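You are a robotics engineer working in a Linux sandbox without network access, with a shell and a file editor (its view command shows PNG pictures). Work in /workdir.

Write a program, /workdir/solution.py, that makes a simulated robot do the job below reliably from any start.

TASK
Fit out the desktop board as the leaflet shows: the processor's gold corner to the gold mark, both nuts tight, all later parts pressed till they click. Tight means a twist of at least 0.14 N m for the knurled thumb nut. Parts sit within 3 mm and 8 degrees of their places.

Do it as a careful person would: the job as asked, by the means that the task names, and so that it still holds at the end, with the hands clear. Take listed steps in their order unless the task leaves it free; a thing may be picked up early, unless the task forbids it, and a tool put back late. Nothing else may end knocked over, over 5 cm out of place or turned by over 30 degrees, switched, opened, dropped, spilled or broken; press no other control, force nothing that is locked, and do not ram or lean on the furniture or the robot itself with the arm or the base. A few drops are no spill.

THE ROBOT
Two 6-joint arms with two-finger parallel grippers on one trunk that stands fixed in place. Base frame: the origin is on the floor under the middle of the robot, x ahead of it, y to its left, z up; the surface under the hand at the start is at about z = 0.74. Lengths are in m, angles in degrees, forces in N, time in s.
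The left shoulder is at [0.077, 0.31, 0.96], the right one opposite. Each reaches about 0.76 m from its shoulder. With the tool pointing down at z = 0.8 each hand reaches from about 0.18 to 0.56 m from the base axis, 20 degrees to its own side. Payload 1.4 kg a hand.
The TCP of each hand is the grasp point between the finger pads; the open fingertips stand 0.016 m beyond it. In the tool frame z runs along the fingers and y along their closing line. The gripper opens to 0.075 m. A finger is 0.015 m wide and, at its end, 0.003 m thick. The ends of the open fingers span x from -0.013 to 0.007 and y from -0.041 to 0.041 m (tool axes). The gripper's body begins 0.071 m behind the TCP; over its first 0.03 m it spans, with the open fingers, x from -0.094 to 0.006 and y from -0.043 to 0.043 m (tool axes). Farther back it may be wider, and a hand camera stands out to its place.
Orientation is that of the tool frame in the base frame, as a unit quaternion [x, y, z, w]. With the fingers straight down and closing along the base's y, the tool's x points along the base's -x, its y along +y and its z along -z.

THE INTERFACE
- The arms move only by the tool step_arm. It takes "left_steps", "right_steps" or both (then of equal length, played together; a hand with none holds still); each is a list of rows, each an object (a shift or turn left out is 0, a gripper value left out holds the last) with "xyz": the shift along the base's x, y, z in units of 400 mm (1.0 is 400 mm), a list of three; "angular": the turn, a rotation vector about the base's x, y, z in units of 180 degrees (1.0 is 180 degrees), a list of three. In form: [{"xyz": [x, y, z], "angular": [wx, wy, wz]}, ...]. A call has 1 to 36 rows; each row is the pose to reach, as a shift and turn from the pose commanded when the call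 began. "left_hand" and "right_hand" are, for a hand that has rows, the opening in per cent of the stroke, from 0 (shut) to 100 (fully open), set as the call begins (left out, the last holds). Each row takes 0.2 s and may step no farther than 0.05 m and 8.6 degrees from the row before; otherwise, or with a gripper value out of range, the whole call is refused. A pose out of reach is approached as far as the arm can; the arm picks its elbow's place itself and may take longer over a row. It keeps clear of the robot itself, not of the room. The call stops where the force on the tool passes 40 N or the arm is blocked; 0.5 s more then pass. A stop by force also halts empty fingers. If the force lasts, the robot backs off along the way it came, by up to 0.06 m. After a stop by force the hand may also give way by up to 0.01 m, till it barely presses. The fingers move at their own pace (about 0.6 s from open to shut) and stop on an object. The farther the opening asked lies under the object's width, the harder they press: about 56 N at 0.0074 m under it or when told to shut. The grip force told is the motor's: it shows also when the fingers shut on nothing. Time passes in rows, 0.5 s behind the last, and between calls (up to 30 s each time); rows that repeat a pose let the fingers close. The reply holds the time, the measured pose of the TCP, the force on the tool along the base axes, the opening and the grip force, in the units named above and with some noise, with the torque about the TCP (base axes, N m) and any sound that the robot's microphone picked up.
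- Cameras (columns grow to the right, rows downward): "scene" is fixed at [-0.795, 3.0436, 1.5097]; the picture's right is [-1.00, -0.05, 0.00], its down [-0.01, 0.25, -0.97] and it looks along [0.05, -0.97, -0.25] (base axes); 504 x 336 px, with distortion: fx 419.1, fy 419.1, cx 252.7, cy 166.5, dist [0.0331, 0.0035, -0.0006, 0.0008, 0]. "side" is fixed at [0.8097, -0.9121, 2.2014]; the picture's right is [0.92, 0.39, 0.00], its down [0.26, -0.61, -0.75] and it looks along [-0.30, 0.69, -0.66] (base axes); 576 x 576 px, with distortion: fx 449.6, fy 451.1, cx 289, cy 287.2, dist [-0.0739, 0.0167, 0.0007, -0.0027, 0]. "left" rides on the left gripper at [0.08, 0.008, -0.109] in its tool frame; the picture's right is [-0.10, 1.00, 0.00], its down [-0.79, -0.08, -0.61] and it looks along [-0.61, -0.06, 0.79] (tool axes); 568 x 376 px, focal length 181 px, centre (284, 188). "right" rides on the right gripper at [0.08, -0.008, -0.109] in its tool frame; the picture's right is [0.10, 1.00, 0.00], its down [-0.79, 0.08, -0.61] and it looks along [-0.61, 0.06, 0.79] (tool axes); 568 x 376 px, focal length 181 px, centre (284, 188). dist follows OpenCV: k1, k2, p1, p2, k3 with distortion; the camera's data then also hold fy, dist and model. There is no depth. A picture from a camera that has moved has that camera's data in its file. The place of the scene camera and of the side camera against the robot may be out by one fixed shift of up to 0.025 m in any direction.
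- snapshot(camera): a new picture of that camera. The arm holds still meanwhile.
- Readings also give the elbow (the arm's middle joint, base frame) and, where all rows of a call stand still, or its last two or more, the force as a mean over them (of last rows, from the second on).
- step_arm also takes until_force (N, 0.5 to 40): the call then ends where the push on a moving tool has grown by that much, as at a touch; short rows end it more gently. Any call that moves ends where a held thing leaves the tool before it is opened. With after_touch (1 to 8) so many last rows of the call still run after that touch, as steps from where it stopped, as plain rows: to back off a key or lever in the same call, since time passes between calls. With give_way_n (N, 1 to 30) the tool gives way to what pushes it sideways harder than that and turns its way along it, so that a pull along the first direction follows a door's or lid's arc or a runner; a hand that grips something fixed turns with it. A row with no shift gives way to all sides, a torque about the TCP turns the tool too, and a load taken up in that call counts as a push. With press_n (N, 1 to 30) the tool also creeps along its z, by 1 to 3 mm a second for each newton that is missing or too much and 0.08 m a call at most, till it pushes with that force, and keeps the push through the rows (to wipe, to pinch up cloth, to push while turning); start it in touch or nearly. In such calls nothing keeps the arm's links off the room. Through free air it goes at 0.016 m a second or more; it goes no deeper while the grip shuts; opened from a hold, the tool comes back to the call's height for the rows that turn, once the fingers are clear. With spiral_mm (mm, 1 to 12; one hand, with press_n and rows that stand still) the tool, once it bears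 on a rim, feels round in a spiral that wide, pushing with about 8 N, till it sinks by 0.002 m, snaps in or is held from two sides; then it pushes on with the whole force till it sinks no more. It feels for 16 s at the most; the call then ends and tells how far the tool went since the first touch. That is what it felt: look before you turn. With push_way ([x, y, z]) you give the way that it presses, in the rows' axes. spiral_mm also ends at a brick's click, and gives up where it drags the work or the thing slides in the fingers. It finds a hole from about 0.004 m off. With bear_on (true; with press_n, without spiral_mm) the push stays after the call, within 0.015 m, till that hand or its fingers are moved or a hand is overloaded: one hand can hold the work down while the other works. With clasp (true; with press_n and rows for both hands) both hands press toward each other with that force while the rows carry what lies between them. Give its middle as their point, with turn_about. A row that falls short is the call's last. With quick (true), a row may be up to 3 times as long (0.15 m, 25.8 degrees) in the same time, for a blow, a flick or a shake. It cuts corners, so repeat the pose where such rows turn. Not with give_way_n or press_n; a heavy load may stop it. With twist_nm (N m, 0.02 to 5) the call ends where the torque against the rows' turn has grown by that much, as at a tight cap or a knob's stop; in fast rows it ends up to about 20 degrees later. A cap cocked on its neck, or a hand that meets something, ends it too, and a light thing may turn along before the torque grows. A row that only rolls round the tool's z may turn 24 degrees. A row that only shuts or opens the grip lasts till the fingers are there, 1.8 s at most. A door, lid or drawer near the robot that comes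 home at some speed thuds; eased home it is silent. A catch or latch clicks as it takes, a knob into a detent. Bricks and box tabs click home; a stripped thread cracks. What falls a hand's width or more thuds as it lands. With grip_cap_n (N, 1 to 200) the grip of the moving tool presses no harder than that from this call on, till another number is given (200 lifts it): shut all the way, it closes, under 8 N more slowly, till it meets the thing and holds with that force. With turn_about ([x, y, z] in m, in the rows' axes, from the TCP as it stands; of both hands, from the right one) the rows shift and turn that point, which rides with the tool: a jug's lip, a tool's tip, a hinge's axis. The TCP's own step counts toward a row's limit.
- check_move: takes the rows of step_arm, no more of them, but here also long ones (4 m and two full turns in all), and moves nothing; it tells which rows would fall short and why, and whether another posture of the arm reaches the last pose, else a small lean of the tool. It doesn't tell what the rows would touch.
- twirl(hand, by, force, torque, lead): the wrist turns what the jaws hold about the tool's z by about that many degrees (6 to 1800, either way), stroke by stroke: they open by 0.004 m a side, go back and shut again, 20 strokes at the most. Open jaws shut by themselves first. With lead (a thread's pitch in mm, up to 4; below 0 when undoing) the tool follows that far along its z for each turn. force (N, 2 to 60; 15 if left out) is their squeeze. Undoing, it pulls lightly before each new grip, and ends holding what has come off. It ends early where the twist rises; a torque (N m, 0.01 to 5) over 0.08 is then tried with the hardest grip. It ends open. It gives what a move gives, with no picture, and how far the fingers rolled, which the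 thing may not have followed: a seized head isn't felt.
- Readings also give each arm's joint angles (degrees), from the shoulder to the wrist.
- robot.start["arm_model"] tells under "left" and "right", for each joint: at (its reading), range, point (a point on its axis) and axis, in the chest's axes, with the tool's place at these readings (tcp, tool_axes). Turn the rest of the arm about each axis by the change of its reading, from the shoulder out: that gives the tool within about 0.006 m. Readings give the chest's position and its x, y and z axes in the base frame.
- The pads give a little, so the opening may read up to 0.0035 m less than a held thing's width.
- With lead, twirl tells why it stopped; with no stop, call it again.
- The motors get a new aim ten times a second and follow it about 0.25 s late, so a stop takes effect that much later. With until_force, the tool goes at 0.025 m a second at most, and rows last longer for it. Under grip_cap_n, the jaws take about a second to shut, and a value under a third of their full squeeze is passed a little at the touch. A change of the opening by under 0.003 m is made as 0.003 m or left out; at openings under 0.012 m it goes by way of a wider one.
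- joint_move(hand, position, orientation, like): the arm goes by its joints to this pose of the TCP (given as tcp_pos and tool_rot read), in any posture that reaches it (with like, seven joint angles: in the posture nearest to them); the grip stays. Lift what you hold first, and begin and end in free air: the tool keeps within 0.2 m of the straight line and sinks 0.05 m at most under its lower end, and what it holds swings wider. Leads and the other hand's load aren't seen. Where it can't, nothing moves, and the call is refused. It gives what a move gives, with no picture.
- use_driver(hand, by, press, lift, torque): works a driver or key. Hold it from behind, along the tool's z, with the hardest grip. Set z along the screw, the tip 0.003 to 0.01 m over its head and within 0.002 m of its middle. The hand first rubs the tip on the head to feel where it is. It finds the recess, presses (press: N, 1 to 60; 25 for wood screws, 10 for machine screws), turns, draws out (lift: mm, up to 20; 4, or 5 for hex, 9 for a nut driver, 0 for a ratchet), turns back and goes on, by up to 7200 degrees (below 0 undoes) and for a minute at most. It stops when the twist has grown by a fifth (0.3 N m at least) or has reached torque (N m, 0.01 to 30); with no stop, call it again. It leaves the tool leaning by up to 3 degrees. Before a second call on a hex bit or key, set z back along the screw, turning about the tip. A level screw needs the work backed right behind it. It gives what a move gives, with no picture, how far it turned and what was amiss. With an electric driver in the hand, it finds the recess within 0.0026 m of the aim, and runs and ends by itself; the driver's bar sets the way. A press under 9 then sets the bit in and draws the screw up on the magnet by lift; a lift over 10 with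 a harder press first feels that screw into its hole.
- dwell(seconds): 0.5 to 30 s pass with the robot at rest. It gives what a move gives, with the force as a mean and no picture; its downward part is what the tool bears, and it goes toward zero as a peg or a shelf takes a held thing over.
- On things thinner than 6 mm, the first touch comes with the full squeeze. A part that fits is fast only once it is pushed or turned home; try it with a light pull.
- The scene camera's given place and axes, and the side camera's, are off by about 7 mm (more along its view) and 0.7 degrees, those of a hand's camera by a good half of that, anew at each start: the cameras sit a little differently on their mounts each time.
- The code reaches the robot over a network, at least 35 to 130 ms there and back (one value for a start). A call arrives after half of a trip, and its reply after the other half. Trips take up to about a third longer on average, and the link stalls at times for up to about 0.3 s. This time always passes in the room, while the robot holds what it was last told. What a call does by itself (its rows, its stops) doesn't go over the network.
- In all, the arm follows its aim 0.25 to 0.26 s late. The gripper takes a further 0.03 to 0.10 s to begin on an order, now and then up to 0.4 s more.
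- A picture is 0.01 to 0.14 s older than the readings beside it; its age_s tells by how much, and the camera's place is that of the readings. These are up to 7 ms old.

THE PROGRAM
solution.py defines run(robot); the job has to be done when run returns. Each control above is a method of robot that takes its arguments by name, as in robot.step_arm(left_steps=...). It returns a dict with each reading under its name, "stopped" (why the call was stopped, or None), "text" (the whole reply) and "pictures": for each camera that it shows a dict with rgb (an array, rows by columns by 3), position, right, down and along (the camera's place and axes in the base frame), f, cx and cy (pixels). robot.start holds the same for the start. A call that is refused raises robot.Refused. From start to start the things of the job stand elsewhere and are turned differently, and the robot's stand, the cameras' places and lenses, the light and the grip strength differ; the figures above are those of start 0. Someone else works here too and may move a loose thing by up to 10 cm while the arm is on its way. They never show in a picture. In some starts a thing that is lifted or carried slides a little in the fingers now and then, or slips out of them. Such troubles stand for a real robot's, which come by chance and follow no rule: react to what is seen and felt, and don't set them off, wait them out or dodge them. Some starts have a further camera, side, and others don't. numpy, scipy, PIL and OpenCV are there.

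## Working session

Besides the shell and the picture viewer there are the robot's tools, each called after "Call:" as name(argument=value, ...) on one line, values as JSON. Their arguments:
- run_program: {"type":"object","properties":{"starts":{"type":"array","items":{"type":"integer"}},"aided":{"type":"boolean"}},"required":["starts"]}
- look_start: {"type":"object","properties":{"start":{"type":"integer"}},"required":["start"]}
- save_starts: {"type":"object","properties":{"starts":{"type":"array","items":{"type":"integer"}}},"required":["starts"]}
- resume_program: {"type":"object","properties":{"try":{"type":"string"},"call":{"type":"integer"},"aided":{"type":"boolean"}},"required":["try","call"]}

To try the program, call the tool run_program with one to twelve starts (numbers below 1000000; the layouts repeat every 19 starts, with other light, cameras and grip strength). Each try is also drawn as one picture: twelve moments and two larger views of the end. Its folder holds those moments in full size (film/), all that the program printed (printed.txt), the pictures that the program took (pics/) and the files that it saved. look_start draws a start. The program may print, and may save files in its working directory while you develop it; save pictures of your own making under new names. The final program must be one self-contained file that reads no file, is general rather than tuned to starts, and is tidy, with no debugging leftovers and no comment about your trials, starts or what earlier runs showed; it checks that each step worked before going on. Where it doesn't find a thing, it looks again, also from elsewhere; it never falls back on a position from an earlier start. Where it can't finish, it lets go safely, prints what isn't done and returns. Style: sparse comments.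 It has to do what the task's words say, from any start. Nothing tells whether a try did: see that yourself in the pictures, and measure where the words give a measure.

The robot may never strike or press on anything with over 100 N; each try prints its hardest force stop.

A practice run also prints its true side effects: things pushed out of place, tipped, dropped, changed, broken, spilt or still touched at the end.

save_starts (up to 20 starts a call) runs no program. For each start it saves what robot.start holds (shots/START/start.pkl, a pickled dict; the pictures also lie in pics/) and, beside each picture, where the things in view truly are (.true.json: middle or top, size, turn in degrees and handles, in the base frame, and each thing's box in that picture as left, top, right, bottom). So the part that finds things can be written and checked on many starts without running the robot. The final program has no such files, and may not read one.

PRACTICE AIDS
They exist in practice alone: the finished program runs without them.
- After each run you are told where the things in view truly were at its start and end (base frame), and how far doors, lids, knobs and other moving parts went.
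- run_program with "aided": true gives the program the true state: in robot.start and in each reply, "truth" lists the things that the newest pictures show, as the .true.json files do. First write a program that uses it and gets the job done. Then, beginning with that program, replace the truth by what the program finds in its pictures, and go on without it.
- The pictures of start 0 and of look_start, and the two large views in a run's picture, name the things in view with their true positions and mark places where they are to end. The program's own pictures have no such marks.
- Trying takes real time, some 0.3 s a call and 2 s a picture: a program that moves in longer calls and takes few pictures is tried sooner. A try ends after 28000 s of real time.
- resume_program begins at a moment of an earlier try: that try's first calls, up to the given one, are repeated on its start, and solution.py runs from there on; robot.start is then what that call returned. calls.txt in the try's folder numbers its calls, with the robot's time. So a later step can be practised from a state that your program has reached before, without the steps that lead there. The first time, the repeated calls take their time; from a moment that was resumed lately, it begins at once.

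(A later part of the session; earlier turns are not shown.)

```bash
cd /workdir && cat src/k_grasp.py src/l_plan.py src/g_terrain.py
```

```text
# ---------------------------------------------------------------- ways to hold a part

ANCHOR = np.array([-1, 0, 12]) * MM
WIDEST = 0.0695


def finger_face():
    """Points of a finger's inner face as x, setback and z. The pad's come first, then a guard around it."""
    pad = [(x, 0, z) for z in np.arange(13.6, -9, -2) for x in np.arange(4.5, -8, -2.4)]
    guard = [(x, 1.3, z) for z in np.arange(17, -13, -5) for x in (8, 0.88 * z - 23)] + [(x, 1.3, 17) for x in (-4, 0, 4)]
    guard += [(x, 1.3 - 0.05 * (z + 12), z) for z in np.arange(-12, -60, -9) for x in np.linspace(7, 0.88 * z - 22, 5)]
    return np.array(pad + guard) * MM, len(pad)


def anchors(low, high, narrow):
    """Places for the fingertip on a face: along its middle lines, at its corners and along its long edges."""
    insets = np.array([-1, 1.5, 4, 7, 12]) * MM
    middle, half = (low + high) / 2, (high - low) / 2
    steps = [[s * (h - inset) for inset in insets if inset < h - MM for s in (1, -1)] * (not thin)
             for h, thin in zip(half, narrow)]
    places = [(0, 0)] + [(u, 0) for u in steps[0]] + [(0, v) for v in steps[1]]
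    places += [(u, v) for u in steps[0][2:8] for v in steps[1][2:8] if abs(half[0] - abs(u) - half[1] + abs(v)) < MM]
    for k in (0, 1):
        if half[k] > 0.025:
            places += [(along, across)[::1 - 2 * k] for along in half[k] * np.array([-0.6, 0.6]) for across in steps[1 - k][2::]]
    return middle + np.array(places)


class Grasps:
    """Poses of a part in the tool frame, each with the fingers' distance and a cost."""

    def __init__(self, G, width, cost):
        self.G, self.width, self.cost = G, width, cost

    def __getitem__(self, index):
        return Grasps(self.G[index], self.width[index], self.cost[index])

    def __len__(self):
        return len(self.cost)


def grasps_of(kind):
    corners = kind.body[0].corners
    low, high = corners.min(0), corners.max(0)
    round_about = np.argmax(abs(kind.body[0].normals[-1])) if len(corners) > 16 else None
    found = []
    for axis in np.flatnonzero(high - low < WIDEST):
        across = [(axis + 1) % 3, (axis + 2) % 3]
        narrow = [round_about not in (None, axis, k) for k in across]
        places = np.tile((low + high) / 2, (len(anchors(low[across], high[across], narrow)), 1))
        places[:, across] = anchors(low[across], high[across], narrow)
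        square = np.roll(np.eye(3), axis - 1, 0) @ ry(np.arange(0, 360, 5) * DEG)
        square = np.vstack([square, square @ rz(np.pi)])
        for about, skew in [(0, 0)] + [s[1:] for s in kind.skews if s[0] == axis]:
            R = turn(about, skew * DEG) @ (square[square[:, 2, 2] < -0.2] if skew else square)
            tools = pose(R[:, None], places - (R @ ANCHOR)[:, None]).reshape(-1, 4, 4)
            found.append(close_on(kind, tools, 1.2 * bool(skew)))
    return Grasps(*[np.concatenate(a) for a in zip(*found)])


def close_on(kind, tools, extra):
    """Shuts the fingers from poses in the part's frame, and keeps the grasps that hold."""
    face, pads = finger_face()
    origins, way = np.float32(apply(tools, face * (1, 0, 1))), np.float32(tools[:, :3, 1])
    sides = np.full((2,) + origins.shape[:2], -1, np.float32)
    for solid in kind.body:
        slope = (way @ np.float32(solid.normals.T) + np.float32(1e-7)).T[..., None]
        crossings = np.moveaxis(np.float32(solid.offsets) - origins @ np.float32(solid.normals.T), -1, 0) / slope
        ends = np.where(slope > 0, crossings, 1).min(0), np.where(slope < 0, -crossings, 1).min(0)
        np.maximum(sides, np.array(ends) - np.float32(face[:, 1]), out=sides, where=ends[0] + ends[1] > 0)
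    stops = sides.max(2)
    touch = (sides[..., :pads] > stops[..., None] - 0.001) & (stops[..., None] > -1)
    count, width = touch.sum(2), stops.sum(0)
    spots = touch @ face[:pads] / np.maximum(count, 1)[..., None]
    slant = (norm(spots[0] - spots[1]) - 0.002) / np.maximum(width, MM)
    G = inv(shifted(tools, way * (stops[0] - stops[1])[:, None] / 2))
    depth = np.minimum(0.0146 - face[:pads, 2], np.minimum(0.009 - face[:pads, 0], face[:pads, 0] + 0.012))
    hold = np.minimum((touch * depth).max(2).min(0), 0.007)
    keep = (count.min(0) >= 4) & (hold > 0.0025) & (slant < 0.5) & (width < WIDEST)
    G, width, spots = G[keep], width[keep], spots.mean(0)[keep]
    lever = norm((apply(G, kind.model.middle) - spots) * (1, 0, 1))
    cost = extra + 10 / count.min(0)[keep] + ((0.007 - hold[keep]) / 0.003) ** 2 + lever / 0.04 + 2 * np.maximum(slant[keep], 0)
    outline = np.vstack([kind.model.corners[::1 + len(kind.model.corners) // 60], kind.skin.points[::12]])
    keep = hand_distance(apply(G, outline), width[:, None])[1].min(1) > 0.004
    return G[keep], width[keep], cost[keep]


# ---------------------------------------------------------------- planning

PICKING, HANDING, LETTING_GO = 0.008, 0.012, 0.005
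STAND_OFF, HAND_OVER = 0.05, 2.5


def meeting_poses(side):
    """Poses of the giving hand in the air between the two arms."""
    draw = np.random.default_rng(0).uniform
    q = draw((-65, 0, -45, -70, -70, -110), (-20, 60, 50, 75, 70, 110), (120000, 6)) * DEG * (SIDE[side], 1, 1, 1, 1, 1)
    T = fk(side, q)
    return T[(abs(T[:, :3, 3] - (0.38, 0, 0.95)) < (0.09, 0.09, 0.08)).all(1) & (T[:, 2, 2] < 0.35)][:5000]


MEETINGS = {side: meeting_poses(side) for side in SIDE}


def lack(value, enough):
    return np.maximum(1 - value / enough, 0) ** 2


def rate_stations(cal, side, grasps, poses, terrain, slack):
    """For each grasp the cost of holding the part at the best of some poses, and which pose that is."""
    cost = np.full((len(poses), len(grasps)), np.inf)
    upward = poses[:, 2, :3] @ grasps.G[:, 1:3, :3].transpose(1, 2, 0)
    at, held = np.nonzero((upward[1] < 0.05) & (abs(upward[0]) < 0.55))
    tools = poses[at] @ inv(grasps.G[held])
    room = cal.reach(side, tools)[1]
    ok = np.flatnonzero(room > 0.5 * DEG)
    fingers = opened(FINGER_BALLS, grasps.width[held[ok]] + slack)
    free = terrain.clearance(shifted(tools[ok], 0.0007 * Z), fingers[:, :40]) >= 0
    ok, fingers = ok[free], fingers[free]
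    near = terrain.clearance(shifted(tools[ok], 0.003 * Z), fingers)
    far = np.minimum(terrain.clearance(tools[ok], BODY_BALLS),
                     terrain.clearance(tools[ok], opened(SLIDER_BALLS, grasps.width[held[ok]] + slack)))
    total = 2 * lack(room[ok], 9 * DEG) + 1.5 * lack(near, 0.005) + 2 * lack(far, 0.016) + 0.6 * (1 + tools[ok, 2, 2])
    cost[at[ok], held[ok]] = np.where((near > 0) & (far > 0.003), total, np.inf)
    return cost.min(0), cost.argmin(0)


def hands_apart(first, second):
    """The least distance between two hands that hold one part, with a discount on that of their bodies."""
    gaps = []
    for one, other in ((first, second), (second, first)):
        M = np.float32(one.G @ inv(other.G))
        balls = [opened(FINGER_BALLS[:12], other.width), opened(FINGER_BALLS[::3], other.width + HANDING),
                 opened(FINGER_BALLS[1::3], other.width + HANDING), opened(SLIDER_BALLS[::3], other.width + HANDING)]
        width = np.float32(one.width)[:, None]
        fingers, body = hand_distance(apply(M, np.float32(np.concatenate(balls, 1)[..., :3])), width, HANDING)
        bodies = np.minimum(*hand_distance(apply(M, np.float32(BODY_BALLS[::2, :3])), width, HANDING)) - BODY_BALLS[::2, 3]
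        gaps += [fingers.min(1), body.min(1) / 2.5, bodies.min(1) / 2.5]
    return np.min(gaps, 0)


def rate_pairs(first, second):
    facing = (first.G[:, 2, :3] * second.G[:, 2, :3]).sum(1)
    cost, ok = np.full(len(facing), np.inf), np.flatnonzero(facing < 0.55)
    if len(ok):
        gap = hands_apart(first[ok], second[ok])
        cost[ok] = np.where(gap > 0.0022, HAND_OVER + 6 * lack(gap, 0.007) + 2 * np.maximum(facing[ok], 0), np.inf)
    return cost


def varied(cost, most):
    """Some of the cheaper choices, not all alike."""
    noisy = cost - 0.7 * np.random.default_rng(0).gumbel(size=len(cost))
    chosen = np.union1d(np.argsort(noisy)[:most], np.argsort(cost)[:most // 10])
    return chosen[np.isfinite(cost[chosen])]


class Step:
    """A grasp of one arm and what comes next: the seat, or the meeting at which the other arm takes over."""

    def __init__(self, side, grasp, cost, meeting=None, taker=None):
        self.side, self.grasp, self.cost, self.meeting, self.taker = side, grasp, cost, meeting, taker


class Planner:
    """Finds the grasps by which a part gets to its seat: one, or two or three with hand-overs in the air."""

    def __init__(self, cal, grasps, seats, terrain):
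        self.cal, self.grasps, self.seats, self.terrain = cal, grasps, seats, terrain
        self.ends = {side: self.rate_seating(side, grasps)[0] + grasps.cost for side in SIDE}
        self.relays = {}

    def rate_seating(self, side, grasps):
        return rate_stations(self.cal, side, grasps, self.seats, self.terrain, LETTING_GO)

    def takers(self, side, relayed):
        """Grasps with the cost of all that follows them: the seating, or else one more hand-over."""
        if not relayed:
            chosen = varied(self.ends[side], 250)
            return self.grasps[chosen], self.ends[side][chosen]
        if side not in self.relays:
            middle, last = varied(self.grasps.cost, 300), varied(self.ends[OTHER[side]], 70)
            i, j = np.indices((len(middle), len(last))).reshape(2, -1)
            cost = rate_pairs(self.grasps[middle[i]], self.grasps[last[j]]) + self.ends[OTHER[side]][last[j]]
            cost = cost.reshape(len(middle), -1).min(1, initial=np.inf) + self.grasps.cost[middle] + 1
            self.relays[side] = self.grasps[middle], cost
        return self.relays[side]

    def meeting(self, side, given, taken):
        """The cost of the best pose in the air for a hand-over, and the giver's pose there."""
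        givers = MEETINGS[side]
        takers = givers @ (given.G[0] @ inv(taken.G[0]))
        qa, qb = self.cal.reach(side, givers), self.cal.reach(OTHER[side], takers)
        backed = self.cal.reach(OTHER[side], takers @ pose(p=-STAND_OFF * Z))[1]
        room = np.min([qa[1], qb[1], backed], 0)
        cost = 2 * lack(room, 35 * DEG) + 0.3 * (2 + givers[:, 2, 2] + takers[:, 2, 2]) + abs(givers[:, 2, 3] - 0.9) * 3
        ok = np.argsort(np.where(room > 7 * DEG, cost, np.inf))[:min(120, (room > 7 * DEG).sum())]
        links = link_balls(side, qa[0][ok]), link_balls(OTHER[side], qb[0][ok])
        gaps = [norm(links[0][:, :, None] - links[1][:, None]).min((1, 2)) - 2 * LINK_RADIUS]
        for tools, balls in ((givers[ok], links[1]), (takers[ok], links[0])):
            gaps += [np.minimum(*hand_distance(apply(inv(tools), balls), 0.075)).min(1) - LINK_RADIUS,
                     self.terrain.clearance(shifted(tools, -0.01 * Z), hand_balls(0.075))]
        ok = ok[np.min(gaps, 0) > 0.02]
        return (cost[ok[0]], givers[ok[0]]) if len(ok) else (np.inf, None)

    def best(self, starts):
        """The best first step. starts: for each arm the grasps it can begin with, their costs, and those of seating."""
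        best = Step(None, None, np.inf)
        for side, (grasps, cost, seating) in starts.items():
            k = np.argmin(cost + seating)
            if cost[k] + seating[k] < best.cost:
                best = Step(side, grasps[[k]], cost[k] + seating[k])
        for relayed in (False, True):
            for side, (grasps, cost, _) in starts.items():
                if cost.min() + (HAND_OVER + 1.5) * (1 + relayed) < best.cost:
                    chosen = varied(cost, 250)
                    best = self.handing(side, grasps[chosen], cost[chosen], *self.takers(OTHER[side], relayed), best)
        return best

    def handing(self, side, givers, before, takers, after, best):
        total = (before[:, None] + after).ravel()
        order = np.argsort(total)[:np.isfinite(total).sum()]
        for first in range(0, len(order), 2500):
            batch = order[first:first + 2500]
            if total[batch[0]] + HAND_OVER + 1 > best.cost:
                break
            i, j = np.divmod(batch, len(after))
            cost = total[batch] + rate_pairs(givers[i], takers[j])
            for k in np.argsort(cost)[:6]:
                if cost[k] + 0.6 < best.cost:
                    extra, meeting = self.meeting(side, givers[i[[k]]], takers[j[[k]]])
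                    if cost[k] + extra < best.cost:
                        best = Step(side, givers[i[[k]]], cost[k] + extra, meeting, takers[j[[k]]])
        return best


# ---------------------------------------------------------------- room for the hands

class Terrain:
    """The height of everything on the table, and how far points are from it."""

    CORNER, PITCH, SHAPE = np.array([0.08, -0.8]), 0.0015, (620, 1040)
    RADII = np.array([0, 1.5, 3, 4.5, 7.5, 12, 18, 24, 33, 45]) * MM

    def __init__(self, things, level=TABLE_Z):
        height = np.full(self.SHAPE, level, np.float32)
        bodies = [apply(T, s.corners) for model, T in things for s in model.solids if s.hard]
        for corners in sorted(bodies, key=lambda c: c[:, 2].max()):
            if corners[:, 2].max() > level:
                outline = cv2.convexHull(np.round((corners[:, 1::-1] - self.CORNER[::-1]) / self.PITCH * 16).astype(np.int32))
                cv2.fillConvexPoly(height, outline, float(corners[:, 2].max()), shift=4)
        levels = [height]
        for step in np.round(np.diff(self.RADII) / self.PITCH).astype(int):
            levels.append(cv2.dilate(levels[-1], cv2.getStructuringElement(cv2.MORPH_ELLIPSE, (2 * step + 1,) * 2)))
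        self.levels = np.stack(levels, -1)
        self.reach = np.r_[0, (self.RADII[1:] + self.RADII[:-1]) / 2].astype(np.float32)

    def height(self, points, level=0):
        cells = np.clip(np.round((points[..., :2] - self.CORNER) / self.PITCH).astype(int), 0, np.subtract(self.SHAPE, 1))
        return self.levels[cells[..., 0], cells[..., 1], level]

    def distance(self, points):
        """Negative within things."""
        above = points[..., 2:].astype(np.float32) - self.height(points, slice(None))
        beside = np.hypot(self.reach, np.maximum(above, 0)).min(-1)
        return np.where(above[..., 0] < 0, above[..., 0], np.minimum(beside, self.RADII[-1]))

    def clearance(self, poses, balls):
        """The least distance of balls, given as x, y, z and radius, at each of the poses."""
        return (self.distance(apply(poses, balls[..., :3])) - balls[..., 3]).min(-1)

    def headroom(self, poses, balls):
        """As clearance, but allowing for things that lie on the table unknown."""
        points = apply(poses, balls[..., :3])
        return (np.minimum(self.distance(points), points[..., 2] - TABLE_Z - 0.025) - balls[..., 3]).min(-1)


def finger_outline():
    z, back, inner, outer = np.array(FINGER)[::-1].T
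    points = []
    for level in (15, 11, 7, 2, -4, -12, -21, -31, -42, -54):
        rear = np.interp(level, z, back)
        for x in np.linspace(rear, 5.5, 3 + int(-rear / 22)):
            for y in (np.interp(level, z, inner), np.interp(level, z, outer))[7 < level < 15:]:
                points += [(x, s * y, level, 0) for s in (1, -1)]
    return np.array(points) * MM


def body_outline():
    """The gripper's body, the camera with its bracket, and the wrist."""
    points = [(x, y, -71, 0) for x in np.linspace(-94, 6, 6) for y in np.linspace(-43, 43, 5)]
    points += [(x, y, -101, 0) for x in (-94, -44, 6) for y in (-44, 0, 44)]
    points += [(87, 0, -118, 19), (62, 0, -133, 10), (35, 0, -149, 10), (8, 0, -160, 14)]
    points += [(-44 + 24 * np.cos(a), 24 * np.sin(a), z, 16) for a in np.arange(6) * np.pi / 3 for z in (-125, -165, -200)]
    return np.array(points) * MM


LINK_RADIUS = 0.05
FINGER_BALLS, BODY_BALLS = finger_outline(), body_outline()
SLIDER_BALLS = MM * np.array([(x, y, z, 0) for x in (-78, -50, -22, 6) for y in (-26, 26) for z in (-62, -76)])


def opened(balls, opening):
    return balls + np.sign(balls) * (0, 0.5, 0, 0) * np.asarray(opening)[..., None, None]


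def hand_balls(opening):
    return np.vstack([opened(FINGER_BALLS, opening), opened(SLIDER_BALLS, opening), BODY_BALLS])


def hand_distance(points, opening, slack=0):
    """How far points in the tool frame are from the fingers, which may open by slack, and from the rest of the hand."""
    x, y, z = np.moveaxis(points, -1, 0) / np.float32(MM)
    y = abs(y)
    gap = y - opening / MM / 2
    outer = np.maximum(5.3 - 0.18 * z, 2.5 - 0.41 * z) + slack / MM / 2
    finger = np.max([x - 5.5, 0.66 * z - 0.75 * x - 14.9, z - 15, -76 - z, -gap, gap - outer], 0)
    body = np.max([x - 14, -94 - x, np.minimum(y - 44, gap - 26 - slack / MM / 2), z + 60, -230 - z], 0)
    camera = np.max([x - 106, -x, y - 20, z + 99, -175 - z], 0)
    return finger * MM, np.minimum(body, camera) * MM


def link_balls(side, q):
    """Balls of LINK_RADIUS along the upper arm and the forearm."""
    origins = chain(side, q)[1]
    return np.stack([origins[..., j, :] * (1 - t) + origins[..., j + 1, :] * t
                     for j in (1, 2) for t in (0.25, 0.5, 0.75, 1)] + [origins[..., 4, :]], -2)
```

```bash
cd /workdir && cat src/c_models.py src/d_track.py
```

```text
# ---------------------------------------------------------------- the board and its parts

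WHITE, BLACK, SLIT = (185, 185, 178), (52, 52, 54), (40, 40, 40)
SILVER, STEEL, GREY = (165, 168, 170), (130, 132, 136), (92, 94, 100)
GOLD, RED, GREEN = (190, 150, 60), (175, 58, 55), (65, 130, 88)
BLUE, MAT, PINK, WOOD = (48, 76, 130), (65, 104, 131), (190, 152, 162), (190, 162, 115)
GROUNDS = np.float32([MAT, PINK, WOOD])
TABLE_Z, BOARD_Z = 0.74, 0.754
SOCKET = (-48, -15)
STUDS = ((-48, 43), (-48, -73))


def rim(at, inner, wall, height, colour, gap=0):
    x, y = np.divide(inner, 2)
    solids = [box(2 * (x + wall), (s * y, s * (y + wall)), height, colour, at) for s in (1, -1)]
    runs = [(gap / 2, y), (-y, -gap / 2)] if gap else [(-y, y)]
    return solids + [box((s * x, s * (x + wall)), run, height, colour, at) for s in (1, -1) for run in runs]


def tray(at, inner, wall, floor, height, colour, gap=0):
    return rim(at, inner, wall, (0, height), colour, gap) + [box(*inner, (0, floor), colour, at)]


def slot(at, outer, height, colour, wall=2.3):
    return [box(*outer, (0, height), colour, at),
            box(*np.subtract(outer, 2 * wall), (0, height + 0.03), np.multiply(colour, 0.3), at, False)]


def board_solids():
    solids = [box(244, 244, (-1.6, 0), BLUE), box(255, 255, (-14, -8.7), BLACK), box(23, 299, (-14, -10.5), BLACK)]
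    solids += [disc((0, y), 9, (-11, -7.2), WHITE) for y in (-139.7, 139.7)]
    solids += [disc((x, y), 6, (0, 1.5), SILVER, hard=False) for x in (-116, 116) for y in (-116, 116)]
    solids += tray(SOCKET, (40.5, 40.5), 3, 3, 5.7, WHITE, 20) + tray((62, 38), (36.6, 36.6), 1.9, 1.5, 4, BLACK, 20)
    solids += tray((14, -20), (22.6, 80.7), 1.9, 2, 9, BLACK, 34) + [box(22, (22.3, 27.5), (0, 5.5), WHITE, (14, 0))]
    solids += tray((104, 102), (12.8, 12.8), 2, 1, 4.3, WHITE)
    for y in (18, -48):
        solids += tray((-109, y), (14.6, 56.6), 1.8, 1, 3.5, BLACK, 26)
    for at, length in (((58, -14), 27.4), ((54, -70), 31.4), ((62, 98), 19.4), ((104, 66), 19.4), ((108, -50), 89.4)):
        solids += slot(at, (7.4, length), 6.2, WHITE, 1.8)
    solids += slot((18, 50), (8.1, 24.3), 8.5, BLACK, 2)
    for y, colour in ((106, WHITE), (96, BLACK), (86, WHITE), (76, BLACK)):
        solids += slot((-42, y), (138.2, 7.5), 6, colour, 2.4)
        solids += [box(5, 7.5, (0, 10.6), colour, (-42 + x, y)) for x in (-71.6, 71.6)]
    for at in STUDS:
        solids += [disc(at, 9, (0, 13.8), STEEL), disc(at, 5, (13.8, 31.5), SILVER)]
    for x, length, height in ((-16, 24, 27.6), (-46, 22, 15.6), (-72, 18, 29.6), (-96, 18, 25.6)):
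        solids.append(box(length, 22, (0, height), SILVER, (x, -111)))
    for k in range(10):
        at = (-93.5, 38 - 13 * k)
        solids += [disc(at, 6.1, (0, 6.8), SILVER, sides=8), disc(at, 4.2, (0, 6.85), (160, 70, 75), 2, False, 8)]
    return solids + [prism([(-85, 28.5), (-85, 16), (-72.5, 16)], 2, (0, 0.05), GOLD, False)]


BOARD = Model(board_solids())


FOAMS = {'network card': ((3, -36), (38, 61), 27), 'wireless module': ((-61, -36), (17, 36), 23),
         'start button': ((-104, -74), (16, 28), 15), 'security module': ((-123, -18), (16, 28), 15),
         'clock cell': ((75, -80), (12, 24), 20), 'video card': ((144, 0), (22, 110), 86)}


def rack_solids():
    solids = [box(318, 212, (0, 5), PINK)] + [box(150, 20, (5, 11), PINK, (-75, y)) for y in (34, 80)]
    for at, size, length in FOAMS.values():
        solids += [box(*size, (5, 11), PINK, at), box(2.8, length, (5, 11.03), SLIT, at, False)]
    return solids


RACK, PAD = Model(rack_solids()), Model([box(150, 212, (0, 5), PINK)])
LEAFLET = Model([box((-2, 150), 426, (0, 300), WHITE)])


def processor():
    return [box(40, 40, (0, 3), (55, 80, 62)), box(36.8, 36.8, (3, 7), (175, 176, 177)),
            prism([(-17, 17), (-5, 17), (-17, 5)], 2, (3, 7.03), GOLD, False)]


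def socket_frame():
    return [box((s * 23.5, s * 37), 58, (0, 8), RED) for s in (1, -1)] + [
        box(47, (s * 23.5, s * 29), (0, 8), RED) for s in (1, -1)]


def cooler():
    solids = [box(58, 58, (7.6, 30), STEEL), box(12.7, 116, (4, 7), GREY), box(38, 38, (0, 7.6), BLACK)]
    for y in (-58, 58):
        solids += [disc((0, y), 16, (4, 7), GREY), disc((0, y), 5.6, (4, 7.03), (40, 60, 80), hard=False)]
    return solids + rim((0, 0), (58.4, 58.4), 1.8, (27, 33.5), (70, 72, 76), 30)


def nut():
    return [disc((0, 0), 19.6, (6.8, 24), BLACK, sides=16), disc((0, 0), 13.5, (0, 6.8), BLACK),
            disc((0, 0), 4.6, (0, 24.03), (15, 15, 15), hard=False)]


def fan():
    return [box(58, 58, (0, 14.7), BLACK), disc((0, 0), 55, (0, 14.72), (38, 38, 38), 2, False, 20),
            disc((0, 0), 18, (0, 14.8), (230, 160, 110), 2, False, 16)] + [
        disc((x, y), 4, (0, 15), SILVER, 2, False, 8) for x in (-24.5, 24.5) for y in (-24.5, 24.5)]


def square_sink():
    places = np.linspace(-16.4, 16.4, 7)
    return [box(36, 36, (0, 4), np.multiply(GOLD, 0.5))] + [
        box(3.2, 3.2, (4, 15), np.multiply(GOLD, 0.8), (x, y)) for x in places for y in places]


def long_sink():
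    return [box(14, 56, (0, 9.7), GREY)] + [box(14, 1.1, (9.7, 24), GREY, (0, y)) for y in np.linspace(-27.45, 27.45, 14)]


def cell():
    return [disc((0, 10), 20, 3.2, SILVER, axis=0, sides=20)]


def drive():
    return [box(22, 80, (0, 2), (40, 90, 55)), box(21, (35, 40), (0, 2.05), GOLD, hard=False),
            box(18.3, (-36.4, 32.2), (2, 3.5), (215, 215, 215)), box((5.4, 9.15), (-36.4, 32.2), (2, 3.53), (40, 80, 150), hard=False)]


def drive_sink():
    return [box(22, 80, (0, 11), (42, 66, 116))]


def memory():
    return [box(133, 7, (4.4, 34), RED), box((31, 62), 7.4, (29, 34.2), (200, 200, 200), hard=False),
            box((-66, 8), 2, (0, 4.4), GOLD), box((10, 66), 2, (0, 4.4), GOLD)]


def module(width, length, top, tongue, colour):
    return [box(width, length, (5, top), colour), box(2.2, tongue, (0, 5), GOLD)]


def wireless():
    return module(9, 30, 32, 22, SILVER) + [disc((0, y), 4, (32, 35), GOLD, sides=8) for y in (-8, 8)]


def start_button():
    return module(12.5, 20, 20, 14, (210, 170, 30)) + [disc((0, 0), 11, (20, 22), BLACK)]


def security():
    return module(8, 18, 24, 14, (110, 70, 150))


def buzzer():
    return [disc((0, 0), 12, (0, 16), BLACK, sides=16), disc((0, 0), 2.5, (0, 16.1), SILVER, 2, False, 8)]


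def network_card():
    return [box(2, (-38, 26), (5, 52), GREEN), box(2, (-13, -6), (0, 5), GOLD), box(2, (-4, 13), (0, 5), GOLD),
            box((-15, 1), (-40, -38), (7, 54), SILVER)]


def video_card():
    solids = [box(2, (-72, 73), (5, 68), (25, 30, 28)), box((-16, -1), (-68, 72), (9, 65), BLACK),
              box((-16, 1), (-73.2, -72), (6, 70), SILVER), box((-12, -4), (-55, 60), (10, 65.1), (60, 170, 80), hard=False)]
    return solids + [disc((y, 37), 14, (-16.3, -2), (60, 150, 80), 0, False) for y in (-32, 35)]


FINGER = ((14.6, -7, 0.05, 2.7), (-12.2, -30.5, 0.85, 7.5), (-54, -67.6, 3.5, 24.7), (-62, -75, 3.8, 25))


def fingers(opening):
    """Both fingers in the tool frame, from sections that give z, the back's x, and the inner and outer y."""
    sections = [[((back, 5.5), s * (opening / MM / 2 + np.array([inner, outer])), z) for z, back, inner, outer in FINGER]
                for s in (1, -1)]
    return Model([taper(a, b, BLACK) for finger in sections for a, b in zip(finger, finger[1:])])


def palm(opening):
    """The gripper's body, the fingers' sliders and the wrist."""
    return Model([box((-94, 6), 88, (-101, -71), BLACK), box((-80, 6), opening / MM + 52, (-76, -60), BLACK),
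                  box((-70, 14), 76, (-90, -76), BLACK), disc((-44, 0), 76, (-166, -100), BLACK)])


CAMERA_CASE = Model([box((66, 108), 46, (-140, -100), BLACK), box((0, 80), 24, (-170, -125), BLACK)])


# ---------------------------------------------------------------- fitting a model to pictures

class View:
    """One picture of a hand camera with the state of its arm."""

    def __init__(self, side, rgb, q, lag, opening):
        self.side, self.pixels, self.q, self.lag, self.opening = side, rgb, q, lag, opening
        self.camera = self.tool = self.doubt = self.board = self.other = self.backdrop = self.strange = None
        self.hand = []
        self.gain = np.ones(3, np.float32)
        self.blocked = np.zeros((HEIGHT, WIDTH), np.uint8)

    def crop(self, frame):
        return self.pixels[frame[1]:frame[3], frame[0]:frame[2]].astype(np.float32) / self.gain


def sample(image, points):
    flat = points.reshape(len(points), -1, 2).astype(np.float32)
    values = cv2.remap(image, flat[..., 0], flat[..., 1], cv2.INTER_LINEAR, borderMode=cv2.BORDER_REPLICATE)
    return values.reshape(points.shape[:-1] + image.shape[2:])


def surroundings(real, cover, scale=1.0):
    """The picture with the covered pixels filled in from around them."""
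    known = cv2.erode((cover < 0.01).astype(np.float32), np.ones((2 * int(scale + 1) + 1,) * 2))
    total, weight = 1e-6 * real.mean((0, 1)), 1e-6
    for sigma, share in ((2.5 * scale, 1), (8 * scale, 0.02)):
        total = total + share * blur(real * known[..., None], sigma)
        weight = weight + share * blur(known, sigma)[..., None]
    return total / weight


def tint(colours, face, zoom, behind, real, usable):
    """Draws the face colours toward those in the picture."""
    rows = face.ravel()
    fine = lambda image: cv2.resize(image, face.shape[::-1], interpolation=cv2.INTER_NEAREST)
    area = np.bincount(rows, fine(usable.astype(np.float32)).ravel(), len(colours))[:, None] / zoom ** 2
    fitted = colours.copy()
    for _ in range(3):
        miss = (real - blur(shrink(fitted[face], zoom) + behind, 0.6)) * usable[..., None]
        sums = np.stack([np.bincount(rows, fine(miss[..., c].copy()).ravel(), len(colours)) for c in range(3)], 1)
        fitted[1:] += ((1.3 * sums / zoom ** 2 + 1.5 * (colours - fitted)) / (area + 3))[1:]
    return fitted


class Edges:
    """Points on the visible edges of a model, each with its likeliest offsets in the picture."""

    STEP, HALF = 0.5, 6

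    def __init__(self, view, model, T, others, reach, scale=1.0, adapt=False, most=500):
        self.camera, self.count = view.camera, 0
        frame = window(view.camera, apply(T, model.corners), reach + 6 * scale)
        if min(frame[2] - frame[0], frame[3] - frame[1]) < 8:
            return
        zoom = 3 if (frame[2] - frame[0]) * (frame[3] - frame[1]) < 16000 else 2
        colours, face, near, owner = render([(model, T)] + others, view.camera, frame, zoom)
        real, cover = view.crop(frame), shrink(owner >= 0, zoom)
        behind = (1 - cover)[..., None] * surroundings(real, cover, scale)
        if adapt:
            colours = tint(colours, face, zoom, behind, real, view.blocked[frame[1]:frame[3], frame[0]:frame[2]] == 0)
        expected = blur(shrink(colours[face], zoom) + behind, 0.8 * scale)
        real = blur(real, 0.8 * np.sqrt(scale ** 2 - 0.6))
        kernel = np.ones((2 * zoom + 1,) * 2)
        own, rest = [cv2.dilate(near * mask, kernel)[zoom // 2::zoom, zoom // 2::zoom] for mask in (owner == 0, owner > 0)]
        usable = (own > 0) & (rest < own * 1.002) & (view.blocked[frame[1]:frame[3], frame[0]:frame[2]] == 0)
        usable[:3], usable[-3:], usable[:, :3], usable[:, -3:] = False, False, False, False
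        at, normals = self.strongest(expected, usable, scale, most)
        self.count = len(at)
        if self.count:
            self.pixels, self.normals, self.scale = at + frame[:2], normals, scale
            depth = 1 / own[at[:, 1].astype(int), at[:, 0].astype(int)]
            self.points = apply(inv(T), view.camera[:3, 3] + rays(view.camera, self.pixels) * depth[:, None])
            self.match(expected, real, at, reach)

    @staticmethod
    def strongest(image, usable, scale, most):
        gx, gy = [cv2.Scharr(image, cv2.CV_32F, *d) / 32 for d in ((1, 0), (0, 1))]
        xx, yy, xy = (gx * gx).sum(2), (gy * gy).sum(2), (gx * gy).sum(2)
        strength = np.sqrt(xx + yy) * scale / np.sqrt(image.mean(2) + 20)
        v, u = np.nonzero(usable & (strength > 0.55))
        at = np.c_[u, v].astype(float)
        if not len(at):
            return at, at
        angle = 0.5 * np.arctan2(2 * xy[v, u], xx[v, u] - yy[v, u])
        normals = np.c_[np.cos(angle), np.sin(angle)]
        keep = np.flatnonzero((strength[v, u] >= sample(strength, at + normals)) &
                              (strength[v, u] >= sample(strength, at - normals)))
        keep = np.random.default_rng(0).permutation(keep)[:most]
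        return at[keep], normals[keep]

    def match(self, expected, real, at, reach):
        step = self.STEP * self.scale
        n = int(np.ceil(reach / step)) + 1
        along = self.normals[:, ::-1] * (1, -1) * self.scale

        def profiles(image, half):
            line = at[:, None] + self.normals[:, None] * (np.arange(-half, half + 1) * step)[:, None]
            return sum(sample(image, line + k * along[:, None]) for k in (-1, 0, 1)) / 3

        weights = np.exp(-0.5 * (np.arange(-self.HALF, self.HALF + 1) / 3.2) ** 2).astype(np.float32)
        weights /= weights.sum()
        want = profiles(expected, self.HALF).transpose(0, 2, 1)
        seen = np.lib.stride_tricks.sliding_window_view(profiles(real, self.HALF + n), len(weights), 1)
        want, seen = want - (want @ weights)[..., None], seen - (seen @ weights)[..., None]
        power = ((want ** 2) @ weights).sum(1)[:, None]
        score = np.einsum('nck,nsck->ns', want * weights, seen) / np.sqrt(
            power * (((seen ** 2) @ weights).sum(2) + 0.06 * power + 6))
        left, middle, right = score[:, :-2], score[:, 1:-1], score[:, 2:]
        peaks = np.where((middle >= left) & (middle > right), middle, 0)
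        offsets = (np.arange(1 - n, n) + 0.5 * (right - left) / np.maximum(2 * middle - left - right, 1e-6)) * step
        best = np.argsort(-peaks, 1)[:, :3]
        self.offsets = np.take_along_axis(offsets, best, 1)
        self.quality = np.clip((np.take_along_axis(peaks, best, 1) - 0.4) / 0.5, 0, 1) ** 2

    def linearise(self, T):
        """Present offsets of the points, and their change with a step of the model."""
        world = apply(T, self.points)
        local = (world - self.camera[:3, 3]) @ self.camera[:3, :3]
        ray = local[:, :2] / local[:, 2:]
        slope = np.c_[self.normals, -(self.normals * ray).sum(1)] * FOCAL / local[:, 2:] @ self.camera[:3, :3].T
        offsets = ((ray * FOCAL + CENTRE - self.pixels) * self.normals).sum(1)
        return offsets, np.c_[slope, np.cross(world - T[:3, 3], slope)]


class Fit:
    """The pose that best fits the edges, its covariance, and the share of edges that agree."""

    def __init__(self, model, prior, covariance, views, others=(), rounds=(1, 1), start=None, most=500):
        self.T, self.covariance = (prior if start is None else start), covariance
        self.information, self.share, self.count = np.zeros((6, 6)), 0.0, 0
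        precision = np.linalg.inv(covariance)
        for k, scale in enumerate(rounds):
            reach = scale * (6 if k == 0 or scale > 1 else 3)
            sets = [Edges(v, model, self.T, list(others(v) if callable(others) else others), reach, scale,
                          scale == 1 and (k > 0 or len(rounds) == 1), most) for v in views]
            sets = [e for e in sets if e.count]
            if not sets:
                return
            self.solve(sets, prior, precision, scale, reach / 2)

    def solve(self, sets, prior, precision, scale, width):
        offsets, quality = np.vstack([e.offsets for e in sets]), np.vstack([e.quality for e in sets])
        for sigma in np.r_[np.geomspace(width, 0.45 * scale, 6), [0.45 * scale] * 2]:
            now, J = [np.concatenate(a) for a in zip(*[e.linearise(self.T) for e in sets])]
            error = offsets - now[:, None]
            likely = quality * np.exp(-0.5 * (error / sigma) ** 2)
            likely /= likely.sum(1, keepdims=True) + 0.15
            weight = likely.sum(1)
            noise = (2.2 * sigma) ** 2
            self.information = (J.T * weight) @ J / noise
            self.covariance = np.linalg.inv(self.information + precision)
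            pull = J.T @ (likely * error).sum(1) / noise + precision @ difference(prior, self.T)
            self.T = moved(self.T, self.covariance @ pull)
        self.share, self.count = weight.mean() * 1.15, weight.sum()
```

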